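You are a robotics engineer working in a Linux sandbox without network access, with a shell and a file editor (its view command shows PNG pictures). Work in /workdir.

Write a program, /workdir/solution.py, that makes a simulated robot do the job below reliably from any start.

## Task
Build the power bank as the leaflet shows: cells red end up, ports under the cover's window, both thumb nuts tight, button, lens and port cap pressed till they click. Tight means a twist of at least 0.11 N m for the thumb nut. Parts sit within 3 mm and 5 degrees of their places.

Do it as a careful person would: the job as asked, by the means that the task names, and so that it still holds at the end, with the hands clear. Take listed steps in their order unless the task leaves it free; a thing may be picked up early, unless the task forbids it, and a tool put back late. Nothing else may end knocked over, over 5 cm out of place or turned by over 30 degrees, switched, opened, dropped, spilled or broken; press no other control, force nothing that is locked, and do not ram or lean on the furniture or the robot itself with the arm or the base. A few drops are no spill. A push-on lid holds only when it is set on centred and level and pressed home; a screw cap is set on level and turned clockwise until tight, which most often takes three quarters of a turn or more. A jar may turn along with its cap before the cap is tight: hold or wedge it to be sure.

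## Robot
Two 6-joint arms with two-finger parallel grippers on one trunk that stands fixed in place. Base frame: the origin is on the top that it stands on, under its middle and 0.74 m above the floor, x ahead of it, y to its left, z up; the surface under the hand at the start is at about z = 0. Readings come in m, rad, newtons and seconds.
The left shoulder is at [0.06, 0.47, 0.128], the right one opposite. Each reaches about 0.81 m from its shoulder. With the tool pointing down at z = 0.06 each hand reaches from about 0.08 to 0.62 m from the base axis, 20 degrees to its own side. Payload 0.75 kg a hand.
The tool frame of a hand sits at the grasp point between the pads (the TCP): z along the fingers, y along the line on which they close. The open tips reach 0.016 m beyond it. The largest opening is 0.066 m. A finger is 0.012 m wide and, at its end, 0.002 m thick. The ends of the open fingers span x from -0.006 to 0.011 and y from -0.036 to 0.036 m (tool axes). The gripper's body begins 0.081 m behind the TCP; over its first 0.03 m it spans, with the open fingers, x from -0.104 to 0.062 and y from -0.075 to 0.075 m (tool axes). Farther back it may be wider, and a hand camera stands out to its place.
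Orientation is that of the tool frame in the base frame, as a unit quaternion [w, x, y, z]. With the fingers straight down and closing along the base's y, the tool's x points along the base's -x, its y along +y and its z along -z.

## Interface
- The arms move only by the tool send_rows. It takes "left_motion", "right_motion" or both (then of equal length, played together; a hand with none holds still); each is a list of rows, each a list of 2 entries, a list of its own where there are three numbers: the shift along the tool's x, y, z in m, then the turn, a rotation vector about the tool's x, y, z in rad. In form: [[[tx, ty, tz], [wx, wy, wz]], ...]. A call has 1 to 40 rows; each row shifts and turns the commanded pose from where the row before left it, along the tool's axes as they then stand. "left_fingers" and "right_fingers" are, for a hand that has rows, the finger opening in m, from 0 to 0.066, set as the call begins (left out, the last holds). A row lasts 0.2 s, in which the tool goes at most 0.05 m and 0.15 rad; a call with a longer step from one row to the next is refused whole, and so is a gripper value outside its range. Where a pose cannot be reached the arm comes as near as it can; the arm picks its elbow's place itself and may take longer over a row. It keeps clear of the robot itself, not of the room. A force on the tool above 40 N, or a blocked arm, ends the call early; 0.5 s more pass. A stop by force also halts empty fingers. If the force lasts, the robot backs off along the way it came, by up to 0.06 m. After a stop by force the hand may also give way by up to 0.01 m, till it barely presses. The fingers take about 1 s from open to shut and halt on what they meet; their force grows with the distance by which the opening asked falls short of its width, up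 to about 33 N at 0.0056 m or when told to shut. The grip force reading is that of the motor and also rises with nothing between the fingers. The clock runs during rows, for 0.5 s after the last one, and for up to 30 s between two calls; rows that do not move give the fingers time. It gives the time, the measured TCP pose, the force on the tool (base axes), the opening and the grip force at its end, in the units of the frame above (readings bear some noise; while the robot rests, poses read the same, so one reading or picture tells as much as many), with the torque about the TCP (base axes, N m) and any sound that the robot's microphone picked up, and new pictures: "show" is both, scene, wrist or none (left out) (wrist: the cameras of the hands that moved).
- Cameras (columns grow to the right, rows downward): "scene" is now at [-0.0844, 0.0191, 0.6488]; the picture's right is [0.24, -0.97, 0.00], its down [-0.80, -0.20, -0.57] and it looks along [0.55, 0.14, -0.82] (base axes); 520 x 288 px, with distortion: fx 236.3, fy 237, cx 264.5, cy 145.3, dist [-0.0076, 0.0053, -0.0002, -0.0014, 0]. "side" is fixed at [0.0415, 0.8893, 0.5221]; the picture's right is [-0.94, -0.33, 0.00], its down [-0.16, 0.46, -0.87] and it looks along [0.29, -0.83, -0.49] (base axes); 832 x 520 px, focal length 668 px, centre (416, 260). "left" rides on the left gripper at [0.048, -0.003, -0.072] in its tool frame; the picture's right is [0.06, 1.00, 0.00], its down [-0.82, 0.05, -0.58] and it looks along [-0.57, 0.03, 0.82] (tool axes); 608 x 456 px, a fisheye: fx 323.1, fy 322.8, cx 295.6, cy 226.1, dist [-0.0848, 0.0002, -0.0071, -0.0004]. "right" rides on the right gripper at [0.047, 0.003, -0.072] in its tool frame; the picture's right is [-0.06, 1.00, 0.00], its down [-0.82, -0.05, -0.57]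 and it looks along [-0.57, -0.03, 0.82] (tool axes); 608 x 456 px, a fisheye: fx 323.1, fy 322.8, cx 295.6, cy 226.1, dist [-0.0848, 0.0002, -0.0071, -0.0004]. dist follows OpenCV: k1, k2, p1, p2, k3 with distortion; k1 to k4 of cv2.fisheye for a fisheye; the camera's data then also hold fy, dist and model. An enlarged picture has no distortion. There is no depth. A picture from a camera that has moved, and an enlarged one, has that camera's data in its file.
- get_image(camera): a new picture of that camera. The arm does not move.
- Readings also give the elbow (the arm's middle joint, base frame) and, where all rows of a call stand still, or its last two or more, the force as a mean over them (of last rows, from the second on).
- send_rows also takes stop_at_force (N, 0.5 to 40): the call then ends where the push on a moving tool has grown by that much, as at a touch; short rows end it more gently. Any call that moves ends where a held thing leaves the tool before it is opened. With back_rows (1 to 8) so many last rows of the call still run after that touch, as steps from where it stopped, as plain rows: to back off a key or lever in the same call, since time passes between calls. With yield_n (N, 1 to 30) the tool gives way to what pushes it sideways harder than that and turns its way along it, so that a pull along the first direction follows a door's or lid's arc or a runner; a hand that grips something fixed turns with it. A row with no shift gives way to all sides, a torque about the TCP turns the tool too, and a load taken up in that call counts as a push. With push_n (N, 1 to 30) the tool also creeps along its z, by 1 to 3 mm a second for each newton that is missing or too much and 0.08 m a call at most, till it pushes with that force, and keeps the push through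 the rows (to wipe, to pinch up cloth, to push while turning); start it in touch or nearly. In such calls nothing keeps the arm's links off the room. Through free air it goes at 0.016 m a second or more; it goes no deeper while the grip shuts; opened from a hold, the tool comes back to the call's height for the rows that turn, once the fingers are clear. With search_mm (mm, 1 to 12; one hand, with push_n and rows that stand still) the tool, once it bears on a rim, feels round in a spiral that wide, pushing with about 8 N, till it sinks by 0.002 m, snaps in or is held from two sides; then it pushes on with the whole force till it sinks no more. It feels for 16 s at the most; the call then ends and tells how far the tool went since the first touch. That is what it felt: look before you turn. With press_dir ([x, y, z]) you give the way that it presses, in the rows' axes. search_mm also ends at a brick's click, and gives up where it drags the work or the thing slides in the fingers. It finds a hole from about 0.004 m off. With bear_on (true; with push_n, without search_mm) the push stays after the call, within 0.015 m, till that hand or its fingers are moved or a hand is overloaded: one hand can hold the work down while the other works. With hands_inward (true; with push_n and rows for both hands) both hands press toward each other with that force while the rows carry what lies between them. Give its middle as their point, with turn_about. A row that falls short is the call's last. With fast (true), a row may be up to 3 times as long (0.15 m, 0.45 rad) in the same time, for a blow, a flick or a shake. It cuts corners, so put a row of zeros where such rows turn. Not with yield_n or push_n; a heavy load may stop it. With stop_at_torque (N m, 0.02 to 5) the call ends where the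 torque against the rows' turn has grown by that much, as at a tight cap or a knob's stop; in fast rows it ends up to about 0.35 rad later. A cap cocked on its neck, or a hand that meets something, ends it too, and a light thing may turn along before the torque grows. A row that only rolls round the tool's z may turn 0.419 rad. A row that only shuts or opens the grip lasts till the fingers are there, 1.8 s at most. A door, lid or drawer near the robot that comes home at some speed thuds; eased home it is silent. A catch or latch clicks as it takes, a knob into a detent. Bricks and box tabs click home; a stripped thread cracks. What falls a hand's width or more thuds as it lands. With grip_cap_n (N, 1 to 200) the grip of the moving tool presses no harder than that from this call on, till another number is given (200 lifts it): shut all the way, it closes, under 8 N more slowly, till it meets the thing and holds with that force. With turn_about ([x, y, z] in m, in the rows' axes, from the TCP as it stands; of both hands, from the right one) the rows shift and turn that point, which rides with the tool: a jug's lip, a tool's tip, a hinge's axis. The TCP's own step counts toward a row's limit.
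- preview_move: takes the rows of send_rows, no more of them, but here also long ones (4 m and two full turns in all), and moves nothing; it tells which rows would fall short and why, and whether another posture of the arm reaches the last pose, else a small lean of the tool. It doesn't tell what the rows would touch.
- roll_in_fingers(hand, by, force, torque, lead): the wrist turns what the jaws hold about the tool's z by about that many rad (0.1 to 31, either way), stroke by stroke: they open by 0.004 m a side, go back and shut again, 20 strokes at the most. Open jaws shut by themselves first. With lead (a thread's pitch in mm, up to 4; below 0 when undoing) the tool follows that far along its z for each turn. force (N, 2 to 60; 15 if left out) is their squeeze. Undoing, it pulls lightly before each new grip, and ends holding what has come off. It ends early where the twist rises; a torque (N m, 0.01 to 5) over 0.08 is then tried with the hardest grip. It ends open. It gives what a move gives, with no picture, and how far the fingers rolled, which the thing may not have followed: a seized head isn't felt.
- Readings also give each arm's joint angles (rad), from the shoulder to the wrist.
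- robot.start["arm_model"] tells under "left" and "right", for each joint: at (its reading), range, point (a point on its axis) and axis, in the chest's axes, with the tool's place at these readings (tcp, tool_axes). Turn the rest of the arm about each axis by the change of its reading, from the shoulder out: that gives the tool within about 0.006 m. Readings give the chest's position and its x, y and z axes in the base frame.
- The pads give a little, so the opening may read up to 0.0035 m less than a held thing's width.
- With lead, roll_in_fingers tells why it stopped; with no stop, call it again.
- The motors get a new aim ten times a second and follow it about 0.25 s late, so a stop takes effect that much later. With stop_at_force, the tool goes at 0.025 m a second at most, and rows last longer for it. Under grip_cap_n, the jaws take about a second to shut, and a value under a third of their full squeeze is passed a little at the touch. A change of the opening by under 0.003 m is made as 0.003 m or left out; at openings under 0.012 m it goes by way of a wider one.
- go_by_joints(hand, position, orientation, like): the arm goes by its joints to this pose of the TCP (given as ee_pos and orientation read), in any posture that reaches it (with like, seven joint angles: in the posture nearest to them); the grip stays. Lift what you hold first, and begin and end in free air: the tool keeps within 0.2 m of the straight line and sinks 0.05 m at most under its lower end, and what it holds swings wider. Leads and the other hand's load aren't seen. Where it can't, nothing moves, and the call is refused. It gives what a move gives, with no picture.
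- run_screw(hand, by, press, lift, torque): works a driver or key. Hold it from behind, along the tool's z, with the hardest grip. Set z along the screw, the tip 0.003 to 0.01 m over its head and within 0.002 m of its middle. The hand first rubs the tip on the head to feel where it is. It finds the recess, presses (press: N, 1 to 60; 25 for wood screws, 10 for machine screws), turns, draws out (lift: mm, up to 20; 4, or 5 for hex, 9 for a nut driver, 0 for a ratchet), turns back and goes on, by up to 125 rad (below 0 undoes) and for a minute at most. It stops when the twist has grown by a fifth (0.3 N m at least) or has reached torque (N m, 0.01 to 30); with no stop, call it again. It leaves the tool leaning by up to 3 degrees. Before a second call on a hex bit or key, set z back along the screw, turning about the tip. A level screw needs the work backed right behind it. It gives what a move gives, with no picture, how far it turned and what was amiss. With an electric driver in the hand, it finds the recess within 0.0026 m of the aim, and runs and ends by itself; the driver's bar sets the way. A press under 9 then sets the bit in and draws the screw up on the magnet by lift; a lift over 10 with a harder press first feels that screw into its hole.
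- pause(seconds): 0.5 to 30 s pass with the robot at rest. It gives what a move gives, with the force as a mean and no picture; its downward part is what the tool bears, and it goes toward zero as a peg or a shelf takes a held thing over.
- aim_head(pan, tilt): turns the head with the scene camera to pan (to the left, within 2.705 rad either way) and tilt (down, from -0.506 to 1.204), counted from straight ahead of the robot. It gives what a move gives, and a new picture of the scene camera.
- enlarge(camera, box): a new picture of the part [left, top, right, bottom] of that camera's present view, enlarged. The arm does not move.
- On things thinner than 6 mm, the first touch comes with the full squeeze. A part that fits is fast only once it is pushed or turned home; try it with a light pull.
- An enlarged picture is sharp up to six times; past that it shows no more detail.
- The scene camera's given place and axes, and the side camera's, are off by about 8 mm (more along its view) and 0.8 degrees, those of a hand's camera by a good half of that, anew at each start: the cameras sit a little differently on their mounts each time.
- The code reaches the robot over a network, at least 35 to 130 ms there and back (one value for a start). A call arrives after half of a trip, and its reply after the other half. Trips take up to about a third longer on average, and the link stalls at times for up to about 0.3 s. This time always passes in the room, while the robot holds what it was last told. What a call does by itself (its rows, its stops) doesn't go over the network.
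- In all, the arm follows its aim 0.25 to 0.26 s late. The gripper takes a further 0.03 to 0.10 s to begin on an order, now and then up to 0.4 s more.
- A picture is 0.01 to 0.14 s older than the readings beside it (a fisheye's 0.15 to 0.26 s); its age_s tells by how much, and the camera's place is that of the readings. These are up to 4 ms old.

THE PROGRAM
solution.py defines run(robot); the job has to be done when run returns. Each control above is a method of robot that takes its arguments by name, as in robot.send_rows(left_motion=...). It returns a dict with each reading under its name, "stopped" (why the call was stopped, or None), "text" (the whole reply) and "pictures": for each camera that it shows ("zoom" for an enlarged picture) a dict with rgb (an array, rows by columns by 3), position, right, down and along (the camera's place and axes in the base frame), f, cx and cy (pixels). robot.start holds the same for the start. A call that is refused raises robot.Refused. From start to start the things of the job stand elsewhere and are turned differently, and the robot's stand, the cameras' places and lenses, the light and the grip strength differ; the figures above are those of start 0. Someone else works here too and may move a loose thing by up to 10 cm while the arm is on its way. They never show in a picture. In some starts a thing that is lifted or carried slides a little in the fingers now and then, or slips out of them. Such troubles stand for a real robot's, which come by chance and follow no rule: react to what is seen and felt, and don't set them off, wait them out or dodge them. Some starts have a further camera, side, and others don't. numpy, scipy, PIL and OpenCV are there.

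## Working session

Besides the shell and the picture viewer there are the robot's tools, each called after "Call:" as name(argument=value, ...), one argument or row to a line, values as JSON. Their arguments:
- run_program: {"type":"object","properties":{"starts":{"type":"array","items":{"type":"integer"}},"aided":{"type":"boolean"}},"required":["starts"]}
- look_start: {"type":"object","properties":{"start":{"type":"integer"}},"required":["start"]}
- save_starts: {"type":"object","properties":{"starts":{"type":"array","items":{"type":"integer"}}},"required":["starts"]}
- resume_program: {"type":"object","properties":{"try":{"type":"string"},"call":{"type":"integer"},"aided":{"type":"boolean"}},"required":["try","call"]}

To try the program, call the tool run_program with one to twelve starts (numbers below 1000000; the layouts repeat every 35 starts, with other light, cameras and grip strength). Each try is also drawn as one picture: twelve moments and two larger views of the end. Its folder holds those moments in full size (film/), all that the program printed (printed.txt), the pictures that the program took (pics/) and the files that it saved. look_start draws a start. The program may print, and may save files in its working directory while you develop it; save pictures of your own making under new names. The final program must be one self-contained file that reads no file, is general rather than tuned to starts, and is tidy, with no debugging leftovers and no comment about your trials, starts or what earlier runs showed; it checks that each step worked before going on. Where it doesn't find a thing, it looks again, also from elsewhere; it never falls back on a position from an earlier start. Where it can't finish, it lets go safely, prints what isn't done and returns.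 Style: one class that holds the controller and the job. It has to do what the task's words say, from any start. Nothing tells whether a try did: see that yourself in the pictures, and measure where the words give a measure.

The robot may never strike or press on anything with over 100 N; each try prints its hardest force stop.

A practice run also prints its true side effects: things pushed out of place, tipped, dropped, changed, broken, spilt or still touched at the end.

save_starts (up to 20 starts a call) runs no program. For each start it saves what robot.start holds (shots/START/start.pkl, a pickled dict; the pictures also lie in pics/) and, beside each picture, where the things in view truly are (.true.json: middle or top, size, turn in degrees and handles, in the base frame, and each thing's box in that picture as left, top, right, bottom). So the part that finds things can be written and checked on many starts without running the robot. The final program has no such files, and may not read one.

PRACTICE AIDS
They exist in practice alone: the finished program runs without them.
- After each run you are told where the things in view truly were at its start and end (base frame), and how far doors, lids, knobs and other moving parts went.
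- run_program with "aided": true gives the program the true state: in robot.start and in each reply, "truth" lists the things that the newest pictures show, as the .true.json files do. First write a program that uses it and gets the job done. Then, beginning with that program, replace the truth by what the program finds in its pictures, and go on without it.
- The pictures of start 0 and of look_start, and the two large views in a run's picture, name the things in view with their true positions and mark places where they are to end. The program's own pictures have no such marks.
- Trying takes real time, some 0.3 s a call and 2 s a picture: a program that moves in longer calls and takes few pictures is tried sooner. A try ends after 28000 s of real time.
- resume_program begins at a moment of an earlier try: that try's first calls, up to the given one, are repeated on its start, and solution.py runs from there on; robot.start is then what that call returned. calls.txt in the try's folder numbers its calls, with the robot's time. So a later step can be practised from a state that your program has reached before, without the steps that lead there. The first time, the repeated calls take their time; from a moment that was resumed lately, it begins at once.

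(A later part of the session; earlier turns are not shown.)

```bash
cd /workdir; sed -n 900,1380p solution.py
```

```text
STROKE = (2.7, -2.3)                              # the last joint's angles between which it turns a nut
STIFFNESS = 260                                   # N m/rad, of shoulder and elbow
PUSHES = ((14, 21, 27, 32, 42), (21, 32, 50), (26, 55))      # N, for the first, second and third try
CASE_SQUEEZE = 15                                 # N, across its thin walls
TIGHT = 0.11                                      # N m
ROOMY = 1 * MM                                    # the rating of a grip that is good enough
LEVEL = 8 * DEG                                   # the tilt up to which a part stays as it is put down
NEXT_TO = 0.13                                    # how near a part may be to be in the way of another
GAPE, RELEASE = 5 * MM, 3 * MM                    # how far each finger stands off a part before and after a grip
NARROW = 2.5 * MM                                 # and before a grip in a tight place


class Unfinished(Exception):
    """A step that could not be done."""


class Mishap(Exception):
    """Something went wrong that another try can put right."""


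class PowerBankBuilder:
    """Calibrates the arms, then fetches and fits the parts in the leaflet's order."""

    def __init__(self, robot):
        self.robot = robot
        self.left, self.right = self.arms = [
            SimpleNamespace(name=name, side=side, foot=np.eye(4), mount=None, calibration=np.zeros(18), sightings=[],
                            q=None, aim=None, way=np.zeros(6), trim=np.zeros((2, 6)), adrift=False, unanchored=0,
                            rested=True, width=OPEN, plan=None, held=None, grip_width=0.0, barred=[])
            for name, side in (("left", 1), ("right", -1))]
        self.parts, self.fitted, self.base, self.clicks = [], [], frame(BASE), 0
        self.leaflet = frame((MAT_HIGH[0] + 0.015, 0, 0))      # till it is measured, as near as it could stand
        self.read(robot.start)
        for arm in self.arms:
            arm.mount = inverse(forward(arm.side, arm.q)) @ given_pose(self.picture(arm.name))
            self.lose_aim(arm)

    # ---- readings and moves

    def read(self, reply):
        """Takes in a reply. The joint angles are refined by the finer reading of the tool's pose."""
        for arm in self.arms:
            q = np.delete(reply[arm.name + "_joint angles"], 2)
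            told = frame(reply[arm.name + "_ee_pos"])
            told[:3, :3] = Rotation.from_quat(np.roll(reply[arm.name + "_orientation"], -1)).as_matrix()
            pose, slope = slopes(lambda joints: forward(arm.side, joints), q)
            weighted = slope.T * np.r_[[1e8] * 3, [1e6] * 3]
            arm.q = q + np.linalg.solve(weighted @ slope + 2e6 * np.eye(6), weighted @ gap(pose, told))
            arm.width = reply[arm.name + "_grip_width"]
        self.clicks += any(word in str(reply.get("heard")) for word in ("snap", "click"))
        return reply

    def tool(self, arm, q=None, calibration=None):
        """The tool's true pose on the mat."""
        c = arm.calibration if calibration is None else calibration
        return frame(c[6:9], c[9:12]) @ arm.foot @ forward(arm.side, (arm.q if q is None else q) + c[:6])

    def mount(self, arm, calibration=None):
        """The camera's true pose on the tool."""
        c = arm.calibration if calibration is None else calibration
        return frame(c[12:15], c[15:]) @ arm.mount

    def joints(self, arm, pose):
        """The joint readings at which the tool truly has this pose."""
        c = arm.calibration
        return joints_for(arm.side, inverse(frame(c[6:9], c[9:12]) @ arm.foot) @ pose) - c[:6]

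    def reaches(self, arm, pose):
        """Whether the joints allow a pose, with the elbow well bent and the arm clear of the trunk."""
        q = self.joints(arm, pose)
        wrist, *hand = carried(inverse(arm.foot) @ pose, [(0, 0, -HAND), (-0.1, 0, -0.1), (0.06, 0, -0.1)])
        from_trunk = np.hypot(*np.r_[hand, np.linspace(wrist, SHOULDER * (1, arm.side, 1), 12)].T[:2])
        within_limits = np.all(q > JOINT_LOW) and np.all(q < JOINT_HIGH)
        return bool(within_limits and q[2] + arm.calibration[2] > 0.4 and from_trunk.min() > 0.105)

    def send(self, arm, aims, fingers=None, **options):
        """Runs the arm through these joint aims, one row each."""
        rows, pose = [], forward(arm.side, arm.aim)
        for aim in aims:
            target = forward(arm.side, aim)
            change = step(pose, target)
            turn = 0.41 if np.abs(change[:5]).max() < 1e-9 else 0.145
            count = int(max(np.linalg.norm(change[:3]) / 0.048, np.linalg.norm(change[3:]) / turn)) + 1
            stops = [between(pose, target, part / count) for part in range(count + 1)]
            rows += [step(a, b).round(9).reshape(2, 3).tolist() for a, b in zip(stops, stops[1:])]
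            pose, arm.aim = target, aim
        if fingers is not None:
            options[arm.name + "_fingers"] = float(fingers) if fingers < OPEN - LEAST_CHANGE else OPEN
        arm.rested, arm.unanchored = False, arm.unanchored + 1
        for first in range(0, len(rows), 40):
            reply = self.read(self.robot.send_rows(**{arm.name + "_motion": rows[first:first + 40]}, **options))
            if reply["stopped"] or "out of reach" in reply["text"]:
                self.lose_aim(arm)
                break
        if arm.held is not None and (arm.width < 0.5 * arm.grip_width or "left the tool" in str(reply["stopped"])):
            arm.held = None
            raise Mishap("it slipped out of the fingers")
        return reply

    def lose_aim(self, arm):
        """After a move that the robot steered itself, its aim is known only to be near the tool."""
        arm.aim, arm.way, arm.adrift = arm.q.copy(), np.zeros(6), True

    def lag(self, arm, q):
        """How far the aim has to lead the joints: by their friction and load, and by what earlier moves missed."""
        return friction_lag(arm.side, q, arm.way) + arm.trim[0] + arm.way * arm.trim[1]

    def follow(self, arm, path, free=True, **options):
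        """Runs the arm through these joint angles, aiming ahead of them by what friction holds back."""
        aims, last = [], arm.q
        for q in path:
            moved = np.abs(q - last) > 0.0015
            arm.way = np.where(moved, np.sign(q - last), arm.way)
            last = np.where(moved, q, last)
            aims.append(q + self.lag(arm, q))
        moved = np.abs(path[-1] - arm.q) > 0.01
        reply = self.send(arm, aims, **options)
        if free and not arm.adrift and not reply["stopped"]:
            arm.trim += np.array([np.ones(6), arm.way]) * moved * np.clip(path[-1] - arm.q, -0.006, 0.006) * 0.08
        return reply

    def move(self, arm, *poses, pace=0.04, **options):
        """Moves the tool in straight lines through the poses, by pace a row, and eases into the last."""
        path, start = [], self.tool(arm)
        for pose in poses:
            change = gap(start, pose)
            swing = np.abs(self.joints(arm, pose) - self.joints(arm, start)).max()
            count = int(max(np.linalg.norm(change[:3]) / pace, max(swing, np.linalg.norm(change[3:])) / 0.13)) + 1
            parts = np.arange(1, count + 1) / count
            if pose is poses[-1] and np.linalg.norm(change[:3]) / count > 0.012:
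                parts = np.r_[parts[:-1], 1 - 0.3 / count, 1]
            path += [self.joints(arm, self.blend(arm, start, pose, part)) for part in parts]
            start = pose
        return self.follow(arm, path, **options)

    def blend(self, arm, start, end, part):
        """A pose on the way; the wrist turns the way round that its joints allow."""
        first, last = self.joints(arm, start), self.joints(arm, end)
        if np.abs(last - first)[3:].max() < 0.5:
            return between(start, end, part)
        pose = self.tool(arm, first + part * (last - first))
        pose[:3, 3] = start[:3, 3] + part * (end[:3, 3] - start[:3, 3])
        return self.within_reach(arm, pose)

    def anchor(self, arm):
        """In free air, makes the robot's aim a known one again; it creeps a little with every call."""
        aim = arm.q + self.lag(arm, arm.q)
        pose = forward(arm.side, aim)
        try:
            self.read(self.robot.go_by_joints(
                hand=arm.name, position=pose[:3, 3].tolist(), like=np.insert(arm.q, 2, 0).tolist(),
                orientation=np.roll(Rotation.from_matrix(pose[:3, :3]).as_quat(), 1).tolist()))
            arm.aim, arm.adrift, arm.unanchored = aim, False, 0
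        except self.robot.Refused:
            pass

    # ---- pictures

    def picture(self, camera, box=None):
        if box is None:
            return self.robot.get_image(camera=camera)["pictures"][camera]
        return self.robot.enlarge(camera=camera, box=[int(side) for side in box])["pictures"]["zoom"]

    def look(self, arm, box=None):
        """A view of the hand's camera once the arm is at rest, with the fingers masked out."""
        if not arm.rested:
            self.read(self.robot.pause(seconds=0.5))
            arm.rested = True
        mount = self.mount(arm)
        holding = arm.held is not None
        fingers = [carried(inverse(mount), corners) for corners in finger_points(arm.width + holding * 1.5 * MM)]
        view = make_view(self.picture(arm.name, box), self.tool(arm) @ mount, fingers)
        view.any_step = 0.5 * holding
        return view

    def close_look(self, arm, wide, points):
        """An enlarged view of the points."""
        spots = pixels(wide, points)
        size = np.array(wide.clear.shape[::-1])
        side = np.clip(np.ptp(spots, axis=0).max() + 24, 104, size[1])
        corner = np.clip((spots.min(0) + spots.max(0) - side) / 2, 0, size - side)
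        view = self.look(arm, np.r_[corner, corner + side])
        view.centre += 0.5 * view.focal / wide.focal
        return view

    # ---- calibration

    def find_mat(self):
        """Places the mat roughly from the head camera, by its blue and its orange plate."""
        picture = self.picture("scene")
        view, grain, low = make_view(picture, given_pose(picture)), 4 * MM, np.array([-0.05, -0.6])
        colours, shown = mosaic([view], grid(low, (0.75, 0.9), grain, MAT_TOP))
        red, green, blue = np.moveaxis(colours / (colours.sum(2, keepdims=True) + 30), 2, 0)
        evidence = np.where(blue - np.maximum(green, red + 0.06) > 0.04, 1.0, -0.6 * (colours.sum(2) > 170)) * shown
        size = np.round((MAT_HIGH - MAT_LOW) / grain).astype(int)
        best = (0, None)
        for yaw in np.arange(-20, 21, 2) * DEG:
            template = np.zeros(size + 50, np.float32)
            corners = carried(frame(turn=(0, 0, yaw)), [(x, y, 0) for x, y in ((1, 1), (1, -1), (-1, -1), (-1, 1))]
                              * np.r_[size / 2, 0])[:, :2] + (size + 49) / 2
            cv2.fillConvexPoly(template, np.round(corners[:, ::-1]).astype(np.int32), 1)
            score = cv2.matchTemplate(evidence.astype(np.float32), template, cv2.TM_CCORR) / template.sum()
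            if score.max() > best[0]:
                middle = low + (np.array(np.unravel_index(score.argmax(), score.shape)) + (size + 49) / 2) * grain
                best = score.max(), frame((*middle, 0), (0, 0, yaw)) @ frame((*(MAT_LOW + MAT_HIGH) / -2, 0))
        if best[0] < 0.15:
            return False
        guesses = [fit([view], mat_edges, pose, (0.02, 0.02, 0.001, 0.002, 0.002, 0.05), 8 * MM)
                   for pose in scan(view, mat_edges, [best[1]], 0.03)]
        mat = max(guesses, key=lambda guess: guess.share).pose
        for arm in self.arms:
            arm.foot = inverse(frame((*mat[:2, 3], 0), (0, 0, yaw_of(mat))))
        return True

    def solve_calibration(self, arm):
        """Fits the arm's calibration to all its sightings of the mat and gives its covariance."""
        for _ in range(2):
            information = np.diag(CALIBRATION_SPREAD ** -2)
            pull = -information @ arm.calibration
            for q, camera, weight in arm.sightings:
                pose, slope = slopes(lambda c: self.tool(arm, q, c) @ self.mount(arm, c), arm.calibration)
                miss = gap(pose, camera)
                weight = weight / (1 + miss @ weight @ miss / 30) if len(arm.sightings) > 3 else weight
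                information += slope.T @ weight @ slope
                pull += slope.T @ weight @ miss
            arm.calibration = arm.calibration + np.linalg.solve(information, pull)
        return np.linalg.inv(information)

    def sight_mat(self, arm, covariance):
        """Measures the camera's pose against the mat and adds it to the arm's sightings, if the fit is good."""
        view = self.look(arm)
        slope = slopes(lambda c: self.tool(arm, None, c) @ self.mount(arm, c), arm.calibration)[1]
        spread = np.sqrt(np.diag(slope @ covariance @ slope.T)) + VIEW_NOISE
        doubt = 2 * (spread[:3].max() + 0.25 * spread[3:].max())
        pivot = frame((*view.pose[:2, 3], 0))
        starts = [pivot]

        def model(eye):
            return placed(inverse(pivot), mat_edges(eye + pivot[:3, 3]))

        if doubt > 5 * MM:
            turns = [pivot @ frame(turn=(0, 0, yaw)) for yaw in np.array((0, -1.2, 1.2)) * spread[5]]
            starts = scan(view, model, turns, min(doubt, 0.045), 6)
        fits = [fit([view], model, start, (0.02,) * 3 + (0.06,) * 3, min(doubt + 2 * MM, 7 * MM)) for start in starts]
        found = max(fits, key=lambda guess: guess.share * guess.count, default=None)
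        if found is None or found.share < 0.5:
            return False
        camera = pivot @ inverse(found.pose) @ view.pose
        lever = np.eye(6)
        lever[:3, 3:] = np.cross(camera[:3, 3] - pivot[:3, 3], np.eye(3))
        scatter = lever @ np.linalg.inv(found.information + np.eye(6)) @ lever.T + np.diag(VIEW_NOISE ** 2)
        arm.sightings.append((arm.q, camera, np.linalg.inv(scatter)))
        return True

    def within_reach(self, arm, pose):
        """The pose, drawn toward the shoulder as far as needed."""
        toward = carried(arm.foot, SHOULDER * (1, arm.side, 1))[:2] - pose[:2, 3]
        for part in np.arange(0, 0.5, 0.01):
            if self.reaches(arm, shifted(pose, *(toward * part))):
                break
        return shifted(pose, *(toward * part))

    def park(self, arm):
        """Takes the hand up and to its own side."""
        pose = arm.foot @ tool_pose(np.multiply(PARK, (1, arm.side, 1)), 0)
        if np.linalg.norm(gap(self.tool(arm), pose)[:2]) > 0.05:
            self.hop(arm, pose)

    def column(self, arm, pose, height):
        """Poses that rise from a pose to a height, as straight up as the arm's reach allows."""
        rise = height - pose[2, 3]
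        count = int(rise / 0.05) + 1 if rise > 0.01 else 0
        poses = [self.within_reach(arm, shifted(pose, z=rise * (index + 1) / count)) for index in range(count)]
        return poses[-1:] if count and np.allclose(poses[-1][:2, 3], pose[:2, 3]) else poses

    def hop(self, arm, pose, height=TRAVEL, **options):
        """Goes to a pose by way of a safe height."""
        if arm.adrift or arm.unanchored > 25:
            rise = self.column(arm, self.tool(arm), height)
            if rise:
                self.move(arm, *rise)
            self.anchor(arm)
        up, down = self.column(arm, self.tool(arm), height), self.column(arm, pose, height)[::-1]
        return self.move(arm, *up, *down, pose, **options)

    def travel(self, arm, pose, height=TRAVEL, **options):
        """The same, with the other arm out of the way."""
        self.park(self.left if arm is self.right else self.right)
        return self.hop(arm, pose, height, **options)

    def calibrate(self, arm):
        """Shows the camera the mat from all sides."""
        covariance = np.diag(CALIBRATION_SPREAD ** 2)
        for place, *angles in CALIBRATION_POSES[arm.name] * 2:
            if len(arm.sightings) == len(CALIBRATION_POSES[arm.name]):
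                break
            self.travel(arm, self.within_reach(arm, tool_pose(place, *np.radians(angles))), height=0.14)
            if self.sight_mat(arm, covariance):
                covariance = self.solve_calibration(arm)
        if len(arm.sightings) < 5:
            raise Unfinished(f"the {arm.name} hand's camera does not find the mat")

    # ---- finding the parts

    def obstacles(self, near=None, without=()):
        """Points on all that stands on the table, or on what is near a pose."""
        points = np.vstack([FIXTURES] + [carried(arm.foot, ARM_FOOT + SHOULDER * (1, arm.side, 0)) for arm in self.arms]
                           + [carried(part.pose, part.kind.skin) for part in self.parts + self.fitted
                              if not any(part is other for other in without)])
        if near is None:
            return points
        return points[np.linalg.norm(points[:, :2] - near[:2, 3], axis=1) < 0.18 + points[:, 2]]

    def missing(self, kind):
        """How many parts of a kind are still to be found."""
        return sum(stage.kind is kind for stage in STAGES) - sum(part.kind is kind for part in self.parts + self.fitted)

    def vacant(self, kind, pose):
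        """Whether a part of this kind is still to be found, and none is known at this place."""
        return self.missing(kind) and not any(same_place(part, kind, pose, 0.01) for part in self.parts)

    def sweep(self, looks):
        """The views of one round of looks."""
        views = []
        for name, place, yaw, leans in looks:
            arm = getattr(self, name)
            for lean in leans:
                self.travel(arm, self.within_reach(arm, tool_pose(place, yaw * DEG, lean * DEG)), fingers=OPEN)
                views.append(self.look(arm))
        return views

    def take_bearings(self, views):
        """Follows the mat, should that have been pushed, and measures where the leaflet stands."""
        mat = fit(views, border_edges, np.eye(4), (0.01, 0.01, 1e-4, 1e-4, 1e-4, 0.03), 10 * MM)
        corners = np.c_[(MAT_LOW, MAT_HIGH), (0, 0)]
        if mat.share > 0.5 and np.abs(carried(mat.pose, corners) - corners).max() > 1.5 * MM:
            for arm in self.arms:
                arm.foot = inverse(mat.pose) @ arm.foot
            for view in views:
                view.pose = inverse(mat.pose) @ view.pose
        feet = [fit(views, leaflet_edges, frame((x, 0.15, 0)), (0.01, 1e-4, 1e-4, 1e-4, 1e-4, 0.05), 10 * MM)
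                for x in np.arange(0.5, 0.56, 0.01)]
        foot = max(feet, key=lambda guess: guess.share)
        if foot.share > 0.6:
            self.leaflet = foot.pose

    def survey(self, sweeps):
        """Finds the loose parts afresh. What is found is masked out before smaller things are sought."""
        views = [view for looks in sweeps for view in self.sweep(looks)]
        self.take_bearings(views)
        floor = grid((0.02, -0.28), (0.55, 0.61), 1.5 * MM)
        floor[..., 2] = floor_under(floor)
        conceal(views, carried(self.base, skin(rectangle(0.03, 0.062), 0, 0)))
        for part in self.fitted:
            conceal(views, carried(part.pose, part.kind.skin))
        known, self.parts = [part for part in self.parts if part.sure], []
        for kind, rests, hue, closely in SOUGHT:
            for pose in candidates(views, kind, rests, hue, floor, self.missing(kind)):
                if self.vacant(kind, pose):
                    if closely:
                        unmoved = [part for part in known if part.kind is kind and same_place(part, kind, pose, 0.003)]
                        part = unmoved[0] if unmoved else self.examine(kind, pose)
                    else:
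                        spread = (0.003, 0.003, 0.004, 0.02, 0.02, 0.05)
                        part = loose_part(kind, fit(views, kind.edges, pose, spread, 2.5 * MM))
                    if part and self.vacant(part.kind, part.pose):
                        self.parts.append(part)
                        conceal(views, carried(part.pose, part.kind.skin))

    def viewpoints(self, middle, outside, headings):
        """Rated poses of either hand that show its camera a part's middle, with nothing in between."""
        points = self.obstacles(frame(middle))
        others = points[np.linalg.norm(points - middle, axis=1) > 0.016]
        others, points = others[others[:, 2] > middle[2] + 0.008], np.vstack([points, outside])
        for arm in self.arms:
            for heading in headings:
                for distance, lean in ((0.18, -4 * DEG), (0.24, -4 * DEG), (0.25, 15 * DEG)):
                    pose = tool_pose((0, 0, 0), heading, lean)
                    sight = (pose @ arm.mount)[:3, :3] @ (0, 0.12, 1)
                    pose[:3, 3] = middle - distance * sight - (pose @ arm.mount)[:3, 3]
                    room = self.room(arm, pose, OPEN, 0, points)
                    clear = np.linalg.norm(np.cross(others - middle, sight), axis=1).min(initial=0.014)
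                    if room > 2 * MM:
                        rating = room + clear - 0.02 * distance - 0.01 * lean
                        yield SimpleNamespace(arm=arm, pose=pose, heading=heading, rating=rating)

    def examine(self, kind, pose):
        """Looks at a small or fallen part closely from two sides, and gives it as it truly lies, if it is there."""
        middle, views = middle_of(kind, pose), []
        facing = np.arctan2(-pose[1, 2], -pose[0, 2])
        options = list(self.viewpoints(middle, carried(pose, kind.skin), facing + np.arange(8) * np.pi / 4))
        pairs = [(a, b) for a in options for b in options
                 if a.arm is b.arm and -0.8 < np.cos(a.heading - b.heading) < 0.5]

        def worth(pair):
            """A flat part is best seen from its top side, any other part once along its axis."""
            first, second = (np.cos(option.heading - facing) for option in pair)
            return pair[0].rating + pair[1].rating + 0.002 * (2 * first + second if kind in FLAT else abs(first))

        bounds = middle + (kind.half[1] + kind.height / 2) * AROUND
        for option in max(pairs, key=worth, default=()):
            self.travel(option.arm, option.pose, fingers=OPEN)
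            views.append(self.close_look(option.arm, self.look(option.arm), bounds))
        for part in self.parts + self.fitted:
            points = carried(part.pose, part.kind.skin)
            conceal(views, points[points[:, 2] > middle[2] + 0.012])
        return identify(views, kind, pose) if views else None

    # ---- planning the grips

    def room(self, arm, pose, width, gape, obstacles):
        """Rates a pose of the hand by the room that it has, and by how easy it is for the arm."""
        if pose[2, 2] > -0.4 or not self.reaches(arm, pose) or not self.reaches(arm, shifted(pose, z=0.04)):
            return -1.0
        if any(np.all(np.abs(gap(pose, other)) < np.repeat((8 * MM, 6 * DEG), 3)) for other in arm.barred):
            return -1.0
        widest = min(width + 2 * gape, OPEN)
        corners = carried(pose, np.vstack([*finger_points(widest), HAND_CORNERS]))
        q = self.joints(arm, pose) + arm.calibration[:6]
        room = min(3 * (corners[:, 2] - floor_under(corners)).min(), before_leaflet(self.leaflet, corners).min(),
                   0.03 * (q[2] - 0.7), 0.5 * foot_clearance(arm.side, q - arm.calibration[:6], widest))
        room = hand_distance(carried(inverse(pose), obstacles), width, widest).min(initial=room)
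        strain = 0.3 * abs(q[5]) + abs(q[3]) + 3 * max(0.7 - q[4], 0) + 3 * min(np.arccos(-pose[2, 2]), 0.5)
        return min(room, 0.004 + 0.1 * min(room, 0.012)) - 0.0005 * strain

    def best_turn(self, arm, kind, pose, grip, gape, obstacles, askew=False):
        """Of the poses that look like this one, that in which the grip has most room, and its rating.
        Askew allows one finger to be a little higher than the other on a round part."""
        turns = [(abs(each[2, 0]) * kind.round, each) for each in pose @ kind.alike]
        rated = [(self.room(arm, each @ grip.pose, grip.width, gape, obstacles) - 4 * MM * slant, each)
                 for slant, each in turns if slant < (0.3 if askew else 0.12)]
        return max(rated, key=lambda entry: entry[0], default=(-1.0, pose))

    def endings(self, part, arms, grips, goals):
        """For each arm and grip, the best of the rated goals at which to let the part go."""
        goals = sorted(goals, key=lambda goal: -goal[0])
        goals = [(worth, pose, self.obstacles(pose, [part])) for worth, pose in goals]
        endings = []
        for arm in arms:
            for grip in grips:
                ending = SimpleNamespace(arm=arm, part=part, grip=grip, rating=-0.02, end=None, stage=None)
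                for worth, pose, obstacles in goals:
                    if worth > ending.rating:
                        room, end = self.best_turn(arm, part.kind, pose, grip, RELEASE, obstacles)
                        room -= 1.2 * MM * (floor_under(pose[:3, 3]) == 0)
                        if min(room, worth) > ending.rating:
                            ending.rating, ending.end = min(room, worth), end
                endings.append(ending)
        return [ending for ending in endings if ending.end is not None]

    def best_plan(self, part, pose, endings, without=()):
        """The best of the endings for a part that is taken up at this pose. Where it lies now, it may be cramped."""
        obstacles, best, now = self.obstacles(pose, [part, *without]), SimpleNamespace(rating=-1.0), pose is part.pose
        for ending in sorted(endings, key=lambda ending: -ending.rating):
            for gape in (GAPE, NARROW)[:1 + now]:
                cost = ending.grip.cost + 0.4 * (GAPE - gape)
                if ending.rating + 0.6 * MM - cost < best.rating:
                    break
                room, start = self.best_turn(ending.arm, part.kind, pose, ending.grip, gape, obstacles, askew=now)
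                rating = min(room, ending.rating) + 0.1 * max(room, ending.rating) - cost
                if rating > best.rating:
                    best = SimpleNamespace(**{**vars(ending), "rating": rating, "start": start, "gape": gape})
                if not -0.02 < room < 0:
                    break
        return best

    def free_spots(self, part, shunned=None):
        """Places where a part can stand well clear of all else, the mat's first, and not next to a shunned part."""
        places = grid((0.13, -0.11), (0.45, 0.56), 0.01).reshape(-1, 3)
        if shunned:
            away = np.linalg.norm((places - middle_of(shunned.kind, shunned.pose))[:, :2], axis=1)
            places = places[away > NEXT_TO + 0.005]
        places[:, 2] = floor_under(places)
        clear = KDTree(np.vstack([self.obstacles(without=[part]), LETTERING])[:, :2]).query(places[:, :2])[0]
        size = np.linalg.norm(part.kind.half) if not part.kind.round else max(part.kind.half[0], part.kind.height / 2)
        clear[np.all(np.abs(places - BASE)[:, :2] < (0.04, 0.072), axis=1)] = 0
        worth = np.minimum(clear - size, 0.04) + 3 * places[:, 2] - 0.02 * np.linalg.norm(places - BASE, axis=1)
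        spots = []
        for index in np.argsort(-worth):
            if clear[index] > size + 6 * MM and all(np.linalg.norm(places[index] - spot) > 0.055 for spot in spots):
                spots.append(places[index])
```

```bash
cd /workdir; sed -n 1380,1853p solution.py
```

```text
                spots.append(places[index])
        return spots[:22]

    def seatings(self, part, stage):
        """The endings at a stage's seat. The best one counts as roomy, since no other seat will do."""
        grips = [SCREWING] if part.kind is NUT else [grip for grip in part.kind.grips if grip.width == part.kind.width]
        endings = self.endings(part, [self.left], grips, [(1.0, shifted(self.base @ stage.seat, z=stage.drop))])
        bonus = max([4 * MM - max(ending.rating for ending in endings), 0]) if endings else 0
        for ending in endings:
            ending.stage, ending.rating = stage, ending.rating + bonus
        return endings

    def routes(self, part, stage, shunned=None):
        """Gives the endings of ever longer ways to the seat: straight there, by way of a free spot where the part
        is stood up, and by way of one more spot where it can be taken better."""
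        kind, upright = part.kind, tilt_of(part.pose) < FALLEN
        endings = self.seatings(part, stage)
        yield endings
        spots = self.free_spots(part, shunned)
        if upright or not kind.round:
            stands = [shifted(resting(kind, yaw), *spot) for spot in spots for yaw in range(0, 360 // kind.turns, 30)]
            goals = [(self.best_plan(part, pose, endings).rating, pose) for pose in stands]
            if kind is CAGE and not upright:      # it is left on an edge, from which it falls upright
                edges = on_its_side(kind, 30, (0, 180))
                goals = [(worth, pose @ edge) for worth, pose in goals for edge in edges]
            yield self.endings(part, self.arms, grips_for(kind, part.pose), goals)
            if kind in FLAT and tilt_of(part.pose) > LEVEL:
                slant, grips = aslant(kind, part.pose)
                yield self.endings(part, self.arms, grips, [(worth, pose @ slant) for worth, pose in goals])
            return
        worths = [self.best_plan(part, shifted(resting(kind, 0), *spot), endings).rating for spot in spots]
        stands = standing(kind) if kind is CELL else toppled(kind, 14)
        goals = [(worth, shifted(stand, *spot)) for worth, spot in zip(worths, spots) for stand in stands]
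        endings = self.endings(part, self.arms, turning_grips(kind, (30, 40, 50, 58)), goals)
        yield endings
        lying = [shifted(rest, *spot) for spot in spots for rest in toppled(kind)]
        endings = sorted(endings, key=lambda ending: -ending.rating)[:12]
        goals = [(self.best_plan(part, pose, endings).rating, pose) for pose in lying]
        grips = turning_grips(kind, (45, 60, 75, 82, 90, 98, 105, 120, 135, 148), anywhere=True)
        yield self.endings(part, self.arms, grips, goals)

    def plan(self, stage, mishaps):
        """The next move toward a stage: of a part of its kind, or of one that is in the way.
        After mishaps a closer squeeze has to do, in which a finger may have to wedge the part aside."""
        parts = [part for part in self.parts if part.kind is stage.kind]
        parts = [part for part in parts if same_place(part, stage.kind, self.base @ stage.seat, 0.02)] or parts
        best = SimpleNamespace(rating=-1.0)
        for level in zip_longest(*(self.routes(part, stage) for part in parts), fillvalue=[]):
            plans = [self.best_plan(part, part.pose, endings) for part, endings in zip(parts, level)]
            best = max([best] + plans, key=lambda plan: plan.rating)
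            if best.rating > ROOMY:
                return best
        clearing = self.clearing(parts[0])
        if clearing.rating > max(best.rating, 0):
            return clearing
        if best.rating < -(5 + 2 * mishaps) * MM:
            raise Mishap("there is no room for the fingers")
        return best

    def refuge(self, arm):
        """Where to leave the held part: where it was, or in the open if it is a cell, which might not stay up."""
        part, hold = arm.plan.part, SimpleNamespace(pose=inverse(arm.held), width=arm.plan.grip.width)
        if part.kind is not CELL:
            return arm.plan.start
        rests = [(0.005, rest) for rest in standing(CELL)] + [(0.001, rest) for rest in toppled(CELL)]
        goals = [(worth, shifted(rest, *spot)) for spot in self.free_spots(part) for worth, rest in rests]
        return next((ending.end for ending in self.endings(part, [arm], [hold], goals)), arm.plan.start)

    def ease(self, part, pose, without=()):
        """How well a part could be taken up at a pose, wherever it were to go."""
        anywhere = [SimpleNamespace(arm=arm, grip=grip, rating=0.01)
                    for arm in self.arms for grip in grips_for(part.kind, pose)]
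        return self.best_plan(part, pose, anywhere, without).rating

    def clearing(self, part):
        """A move that takes away the neighbour which is most in the way of a part."""
        near = [other for other in self.parts if other is not part and same_place(other, part.kind, part.pose, NEXT_TO)]
        gains = [self.ease(part, part.pose, [other]) for other in near]
        if max(gains, default=-1) < self.ease(part, part.pose) + 0.3 * MM:
            return SimpleNamespace(rating=-1.0)
        other = near[np.argmax(gains)]
        routes = list(self.routes(other, next(stage for stage in STAGES if stage.kind is other.kind), part))
        return self.best_plan(other, other.pose, routes[-1])

    # ---- fine moves

    def line_up(self, arm, pose, point, above=0.0, length=0.0, tolerance=0.55 * MM):
        """Stops the tool so that the shoulder alone, in lowering it by above, brings its point onto that of the pose.

        The heavy joints stick and slip, so the wrist takes out what they miss. Length is how far
        from the point a turn about the vertical matters. Tells whether the tool got near.
        """
        goal = self.joints(arm, pose)
        slope = slopes(lambda q: self.tool(arm, q) @ frame(point), goal)[1]
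        slope *= np.array([1, 1, 1, 0.02, 0.02, length + 0.005])[:, None]
        lift = np.eye(6)[1] * above / slope[2, 1]
        blocked = self.follow(arm, [(arm.q + goal + lift) / 2] + [goal + lift] * 2)["stopped"]
        change = np.zeros(6)
        for attempt in range(8):
            if blocked or self.nudge(arm, change, shake=True)["stopped"]:
                return False
            off = arm.q - goal
            off[1] -= slope[2] @ off / slope[2, 1]
            miss = np.linalg.norm((slope @ off)[[0, 1, 5]])
            height = slope[2] @ (arm.q - goal) - above
            if miss < tolerance * (1 + 0.1 * attempt) and abs(height) < max(MM, min(0.4 * above, 4 * MM)):
                return True
            change, fine = np.zeros(6), [1, 3, 4, 5][:3 + (length > 0)]
            change[fine] = np.linalg.lstsq(slope[:, fine], slope @ (goal + lift - arm.q), rcond=None)[0]
            tilt = np.linalg.norm(slope[3:5] @ (goal + lift - arm.q - change)) / 0.02
            change[1] *= abs(height) > max(0.7 * MM, min(0.3 * above, 3 * MM))
            if tilt > 0.018 + 0.004 * attempt:
                change = goal + lift - arm.q
        return miss < 2.5 * MM and abs(height) < 6 * MM

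    def nudge(self, arm, change, rows=2, shake=False):
        """Turns some joints a little and lets the others rest. One that creeps shows that the aim is off."""
        heavy, wrist = np.array([0, 1, 1, 0, 0, 0], bool), SHAKE[0] > 0
        turned = (np.abs(change) > 0.0007) | wrist
        start, before = arm.q, self.lag(arm, arm.q)
        arm.way = np.where(turned, np.sign(change), arm.way * ~heavy) * ~wrist
        aim = self.lag(arm, start) + np.where(heavy, start, arm.aim - before)
        offsets = SHAKE if shake else np.zeros((rows + 1, 6))
        progress = np.minimum(np.arange(1, len(offsets) + 1) / rows, 1)
        reply = self.send(arm, aim + np.outer(progress, change * turned) + offsets)
        crept = (arm.q - start) * (heavy & ~turned & shake)
        arm.aim = arm.aim + 1.5 * crept * (np.abs(crept) > 0.002)
        return reply

    def lower(self, arm, depth):
        """Lowers the tool by the shoulder alone."""
        slope = slopes(lambda q: self.tool(arm, q), arm.q)[1]
        self.nudge(arm, -np.eye(6)[1] * depth / slope[2, 1], 2 + int(depth / (4 * MM)))

    def stir(self, arm, radius):
        """Circles the tool by the wrist, out to a radius and back, while the shoulder keeps its push."""
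        angles = np.linspace(0, 4 * np.pi, 17)
        spiral = radius * np.minimum(1.5 * np.sin(angles / 4), 1)[:, None] * np.c_[np.cos(angles), np.sin(angles)]
        self.send(arm, arm.aim + spiral[1:] @ np.eye(6)[3:5])

    def lift(self, arm, height, pace=0.008, way=UP):
        self.move(arm, self.within_reach(arm, shifted(self.tool(arm), *height * way)), pace=pace, free=False)

    def fingers(self, arm, opening, **options):
        return self.send(arm, [arm.aim], opening, **options)

    # ---- taking and leaving

    def pick(self, plan):
        """Measures the part once more, takes it and lifts it."""
        arm, part, kind, width = plan.arm, plan.part, plan.part.kind, plan.grip.width
        arm.plan, part.sure, opening = plan, False, min(width + 2 * plan.gape, OPEN)
        by_wall = kind is CASE and tilt_of(plan.start) > 45 * DEG
        back = plan.start[:3, 2] if by_wall else UP
        blocked = self.travel(arm, shifted(plan.start @ plan.grip.pose, *0.03 * back), fingers=opening)["stopped"]
        wide, spread = self.look(arm), (0.004, 0.004, 0.0003, 0.004, 0.004, 0.08)
        rough = fit([wide], kind.edges, plan.start, spread, 3 * MM)
        view = self.close_look(arm, wide, carried(rough.pose, kind.skin))
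        found = fit([view], kind.edges, rough.pose, spread, 1 * MM)
        if max(rough.share, found.share) < 0.45:
            raise Mishap("it is no longer where it was seen")
        plan.start = part.pose = found.pose
        pose = part.pose @ plan.grip.pose
        near, tolerance = shifted(pose, *0.022 * by_wall * back), 0.55 * MM if opening < width + 2 * GAPE else 1 * MM
        if blocked or not self.line_up(arm, near, PAD, 0.018 * (not by_wall), tolerance=tolerance):
            arm.barred.append(pose)
            raise Mishap("the hand does not get over it")
        if by_wall:
            self.move(arm, pose, pace=0.005)
        else:
            self.lower(arm, self.tool(arm)[2, 3] - pose[2, 3])
        self.fingers(arm, 0, grip_cap_n=CASE_SQUEEZE if kind is CASE and not by_wall else 200)
        if not width - 4 * MM < arm.width < width + 2 * MM:
            arm.barred.append(pose)
            raise Mishap("the fingers did not close on it")
        off = carried(inverse(self.tool(arm)) @ pose, PAD) - PAD
        arm.held, arm.grip_width = shifted(inverse(plan.grip.pose), off[0], 0, off[2]), arm.width
        self.lift(arm, 0.025)

    def measure_held(self, arm, wide):
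        """Measures how the part lies in the fingers, in which it may have slid or swung."""
        kind, tool = arm.plan.part.kind, self.tool(arm)
        pose, spread = tool @ arm.held, (0.001, 0.001, 0.001, 0.02, 0.02, 0.02)
        points = carried(pose, kind.skin)
        view = self.close_look(arm, wide, np.vstack([points, points - 0.008 * UP]))
        start, best = pose, fit([wide, view], kind.edges, pose, spread, 1.5 * MM)
        swings = [tool @ frame(PAD, (0, way * angle * DEG, 0)) @ frame(-PAD) @ arm.held
                  for angle in SWINGS for way in (1, -1)]
        for guess in [shifted(pose, *slide) for slide in SLIDES] + swings:
            other = fit([wide, view], kind.edges, guess, spread, 2 * MM)
            if other.share > best.share + 0.06 and other.lead > best.lead:
                start, best = other.pose, other
        found = fit([view], kind.edges, start, spread, 1.5 * MM)
        if found.share > 0.45:
            arm.held = inverse(tool) @ found.pose
        return found.share > 0.45

    def safe_height(self, arm):
        """The tool's height at which the held part passes over the rods."""
        lowest = carried(self.tool(arm) @ arm.held, arm.plan.part.kind.skin)[:, 2].min()
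        return max(ROD_TOP + 0.025 + self.tool(arm)[2, 3] - lowest, 0.17 + 0.05 * (self.tool(arm)[2, 2] > -0.9))

    def set_down(self, arm, place):
        """Leaves the held part at a place on the table."""
        blocked = self.travel(arm, shifted(place @ inverse(arm.held), z=0.025), self.safe_height(arm))["stopped"]
        self.measure_held(arm, self.look(arm))
        pose = place @ inverse(arm.held)
        if blocked or not self.line_up(arm, pose, arm.held[:3, 3], 0.016, tolerance=1.2 * MM):
            arm.barred.append(pose)
            raise Mishap("the hand does not get to a free place")
        self.lower(arm, self.tool(arm)[2, 3] - pose[2, 3] + 0.5 * MM)
        self.release(arm)

    def release(self, arm):
        """Opens the fingers a little and draws them up along the part's faces."""
        part, across = arm.plan.part, self.tool(arm)[:3, 1]
        part.pose, arm.held = settled(part.kind, self.tool(arm) @ arm.held), None
        self.fingers(arm, arm.plan.grip.width + 2 * RELEASE)
        upward = UP - across[2] * across * (abs(across[2]) > 0.5)
        self.lift(arm, 0.03, 0.012, upward / np.linalg.norm(upward))
        arm.plan = None

    # ---- fitting

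    def measure_stack(self, view, guide):
        """Takes the stack's pose from a guide, if that shows well; the stack has some play."""
        def model(eye):
            edges = guide(eye)
            for stage in STAGES[:len(self.fitted)]:
                if stage.kind in SNAPPING:
                    beside = np.linalg.norm(edges[:, :2] - stage.seat[:2, 3], axis=1) > stage.kind.half[0]
                    edges = np.vstack([edges[beside], placed(stage.seat, stage.kind.edges(eye - stage.seat[:3, 3]))])
            return edges

        for part in self.fitted:
            if part.kind is NUT:
                conceal([view], carried(part.pose, NUT.skin * 1.1))
        found = fit([view], model, self.base, (0.001, 0.001, 0.0001, 1e-4, 1e-4, 0.012), 2.5 * MM)
        return found.pose if found.share > 0.65 and found.count > 15 else self.base

    def measure_guide(self, arm, guide, wide):
        """The same, from a close look past the held part."""
        edges = placed(self.base, guide(carried(inverse(self.base), wide.pose[:3, 3])))
        view = self.close_look(arm, wide, edges[:, :3])
        conceal([view], carried(self.tool(arm) @ arm.held, arm.plan.part.kind.skin * 1.05))
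        return self.measure_stack(view, guide)

    def off_seat(self, arm, seat):
        """How far the held part is to the side of a seat, and how far above it."""
        off = gap(seat, self.tool(arm) @ arm.held)
        return np.hypot(*off[:2]), off[2]

    def overlook(self, arm, stage, seat):
        """The tool's pose over a seat from which the camera sees the guide beside the held part."""
        pose = shifted(seat, z=stage.entry + max(0.02, stage.crowd + 0.012)) @ inverse(arm.held)
        return shifted(pose, *(-pose[:2, 0] * stage.kind.half[0] * (stage.kind.round and stage.kind is not CELL)))

    def aim_at(self, arm, stage, seat, aside):
        """Measures the held part and its guide, lines them up, and gives the seat's measured pose."""
        kind, wide = stage.kind, self.look(arm)
        if not self.measure_held(arm, wide):
            raise Mishap("it has shifted in the fingers")
        if stage.guide:
            seat = self.measure_guide(arm, stage.guide, wide) @ inverse(self.base) @ seat
        mouth, point = shifted(seat, *aside, stage.entry) @ inverse(arm.held), arm.held[:3, 3]
        if stage.crowd:
            self.line_up(arm, shifted(mouth, z=stage.crowd), point, 0.006, tolerance=1 * MM)
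        self.line_up(arm, mouth, point, 0.005, kind.half[1] * (not kind.round))
        return seat

    def insert(self, arm, stage, planned):
        """Lowers the held part onto its seat."""
        clicks = self.clicks
        for aside in SEEK:
            self.travel(arm, self.overlook(arm, stage, planned), self.safe_height(arm))
            seat = self.aim_at(arm, stage, planned, aside)
            mouth, end = shifted(seat, z=stage.entry), shifted(seat, z=stage.drop)
            self.lower(arm, self.off_seat(arm, mouth)[1] + 0.007)
            for radius in STIRS * (stage.kind is not CELL):      # a cell would swing in the fingers
                if self.off_seat(arm, mouth)[1] > -3.5 * MM and self.clicks == clicks:
                    self.stir(arm, radius)
            side, height = self.off_seat(arm, mouth)
            if self.clicks > clicks and stage.kind in SNAPPING:
                return
            if side < 3 * MM and height < -stage.bite:
                if self.off_seat(arm, end)[1] > 2.5 * MM:
                    self.move(arm, end @ inverse(arm.held), pace=0.006, free=False)
                side, height = self.off_seat(arm, end)
                if side < 4 * MM and height < 3 * MM:
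                    return
            self.lift(arm, 0.01 + stage.crowd - self.off_seat(arm, mouth)[1])
        raise Mishap("it does not go in")

    def roll(self, arm, angle, pace=0.14, **options):
        """Turns the last joint alone to an angle (a lower one is clockwise), and gives the twist that it then bears."""
        count = int(abs(angle - arm.aim[5]) / pace) + 1
        reply = self.send(arm, np.linspace(arm.aim, np.r_[arm.aim[:5], angle], count + 1)[1:], **options)
        return reply[arm.name + "_ft_torque"][2], reply["stopped"]

    def screw(self, arm, seat):
        """Runs a nut down stroke by stroke, nips it up in small steps, and tells whether its twist showed it tight."""
        pose, idle, tight = shifted(seat, z=1 * MM) @ SCREWING.pose, [0.04], False
        pose = self.tool(arm, np.r_[self.joints(arm, pose)[:5], STROKE[0]])
        self.travel(arm, shifted(pose, z=0.03), height=0.16, fingers=NUT.width + 2 * RELEASE)
        self.line_up(arm, pose, PAD * UP, 0.018)
        self.lower(arm, self.tool(arm)[2, 3] - pose[2, 3])
        for _ in range(12):
            if np.linalg.norm(gap(pose, self.tool(arm))[:3]) > 1.5 * MM:
                self.line_up(arm, pose, PAD * UP, tolerance=0.9 * MM)
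            self.nudge(arm, np.zeros(6))
            self.fingers(arm, 0, grip_cap_n=200)
            if abs(arm.width - NUT.width) > 3 * MM:
                break
            twist, stopped = self.roll(arm, STROKE[1], stop_at_torque=0.08)
            if stopped:
                twists = [self.roll(arm, arm.aim[5] - 0.06)[0] for _ in range(3)]
                while len(twists) < 8 and np.mean(twists[-3:]) < np.median(idle) + 1.5 * TIGHT:
                    twists.append(self.roll(arm, arm.aim[5] - 0.06)[0])
                tight = np.mean(twists[-3:]) > np.median(idle) + TIGHT
                break
            idle.append(twist)
            self.fingers(arm, NUT.width + 2 * RELEASE)
            self.roll(arm, STROKE[0], pace=0.4)
        self.fingers(arm, NUT.width + 2 * RELEASE)
        self.lift(arm, 0.03, 0.012)
        return tight

    def press(self, arm, kind, place, pushes):
        """Presses on a part with the shut fingers, ever harder till it clicks."""
        pose, clicks = place @ grip(0.0, kind.height, 0, pad=TIP).pose, self.clicks
        self.travel(arm, shifted(pose, z=0.025), height=0.16, fingers=0, grip_cap_n=200)
        self.line_up(arm, pose, TIP, 0.008)
        self.lower(arm, self.tool(arm)[2, 3] - pose[2, 3] + 2 * MM)
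        touching = arm.aim
        yielding = -slopes(lambda q: self.tool(arm, q) @ frame(-HAND * UP), arm.q)[1][2] / STIFFNESS
        for force in pushes:
            if self.clicks == clicks and not arm.adrift:
                self.send(arm, np.linspace(arm.aim, touching + force * yielding, 3)[1:])
        if not arm.adrift:
            self.send(arm, np.linspace(arm.aim, touching, 4)[1:])
        self.lift(arm, 0.03, 0.012)

    def inspect(self, stage):
        """Looks at the stack from above and gives the pose of the part that was put on."""
        arm, kind, spread = self.left, stage.kind, (0.001, 0.001, 0.002, 0.02, 0.02, 0.02)
        for place, yaw, lean in OVERVIEWS:
            self.travel(arm, tool_pose(BASE + place, yaw * DEG, lean * DEG), height=0.16, fingers=OPEN)
            bounds = carried(self.base, skin(rectangle(0.03, 0.06), 0.04, 0.11, 0.05))
            view, seat = self.close_look(arm, self.look(arm), bounds), self.base @ stage.seat
            fits = [fit([view], kind.edges, shifted(seat, z=height), spread, 2.5 * MM) for height in (0, 0.005, 0.01)]
            found = max(fits, key=lambda guess: guess.share)
            covered = any(part.kind is COVER for part in self.fitted) or kind is COVER
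            view.any_step = 0.0 if covered else 0.5
            self.base = self.measure_stack(view, cover_guide if covered else rod_edges)
            if found.share > 0.5:
                return found.pose
        raise Mishap("it is not on its seat")

    def secure(self, part, stage, clicks):
        """Tightens or presses a part that is put on, where it needs that, and tells whether it is then in its place."""
        arm, kind, tight = self.left, part.kind, False
        for attempt in range(4):
            part.pose = self.inspect(stage)
            seat = self.base @ stage.seat
            off, upright = gap(seat, part.pose), shifted(seat, *gap(seat, part.pose)[:3])
            if np.hypot(*off[:2]) > 2.5 * MM or tilt_of(part.pose) > 4.5 * DEG:
                return False
            if kind is NUT and not tight:
                tight = attempt < 3 and self.screw(arm, shifted(seat, *off[:2]))
            elif kind in SNAPPING and self.clicks == clicks:
                if attempt < 3:
                    self.press(arm, kind, upright, PUSHES[attempt])
            else:
                return off[2] < 3 * MM
        raise Unfinished(f"the {kind.name} does not " + ("get tight" if kind is NUT else "click"))

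    # ---- the job

    def carry_out(self, plan):
        """Makes one planned move and tells whether it fitted the part."""
        arm, part, stage = plan.arm, plan.part, plan.stage
        level = tilt_of(part.pose) < LEVEL
        self.pick(plan)
        if stage is None:
            self.set_down(arm, plan.end)
            if not level:
                self.parts = [other for other in self.parts if other is not part]
                self.parts += filter(None, [self.examine(part.kind, part.pose)])
            return False
        clicks = self.clicks
        self.insert(arm, stage, shifted(plan.end, z=-stage.drop))
        self.release(arm)
        return self.accept(part, stage, clicks)

    def accept(self, part, stage, clicks):
        """Counts a part as fitted if it can be secured in its place."""
        if not self.secure(part, stage, clicks):
            return False
        self.parts = [other for other in self.parts if other is not part]
        self.fitted.append(part)
        return True

    def fell_into_place(self, stage):
        """Looks for a missing part on its seat, and tells whether it could be fitted there."""
        with suppress(Mishap):
            self.parts.append(SimpleNamespace(kind=stage.kind, pose=self.inspect(stage), sure=False))
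            return self.accept(self.parts[-1], stage, self.clicks)
        return False

    def let_go(self):
        """Puts back what a hand still holds, and lifts the hand clear."""
        for arm in self.arms:
            for _ in range(2):
                if arm.held is not None:
                    with suppress(Mishap):
                        self.set_down(arm, self.refuge(arm))
            if arm.plan:
                arm.held = None
                self.fingers(arm, arm.plan.grip.width + 2 * arm.plan.gape)
                self.lift(arm, 0.03)
                arm.plan = None

    def complete(self, stage):
        """Does one step of the leaflet. After a mishap it looks for the parts again, then also from other sides."""
        mishaps = []
        for _ in range(12):
            try:
                if self.missing(stage.kind) and self.fell_into_place(stage):
                    return
                if not any(part.kind is stage.kind for part in self.parts):
                    raise Mishap("it is not to be seen")
                if self.carry_out(self.plan(stage, len(mishaps))):
                    return
            except Mishap as mishap:
                print(f"{stage.kind.name}: {mishap}")
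                mishaps.append(mishap)
                self.let_go()
                if len(mishaps) == 5:
                    break
                self.survey(SWEEPS[:len(mishaps)])
        raise Unfinished(f"{stage.kind.name}: {mishaps[-1] if mishaps else 'the hand cannot take it'}")

    def prepare(self):
        """Finds the mat, calibrates the arms on it and finds the parts."""
        for pan, tilt in ((0.25, 0.96), (0.5, 0.9), (0.0, 0.9)):
            self.read(self.robot.aim_head(pan=pan, tilt=tilt))
            if self.find_mat():
                break
            for arm in self.arms:
                self.park(arm)
        else:
            raise Unfinished("the kit's mat is not to be seen")
        for arm in self.arms[::-1]:
            self.calibrate(arm)
        self.survey(SWEEPS[:1])
        if any(self.missing(stage.kind) for stage in STAGES):
            self.survey(SWEEPS)

    def build(self):
        """Does the whole job, or as much of it as it can, and takes the hands clear."""
        try:
            self.prepare()
            for stage in STAGES:
                self.complete(stage)
            print("The power bank is built.")
        except (Unfinished, Mishap, self.robot.Refused) as trouble:
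            print(f"Stopped: {trouble}. Not fitted:", ", ".join(stage.kind.name for stage in STAGES[len(self.fitted):]))
            self.let_go()
        for arm in self.arms:
            self.park(arm)


def run(robot):
    PowerBankBuilder(robot).build()
```

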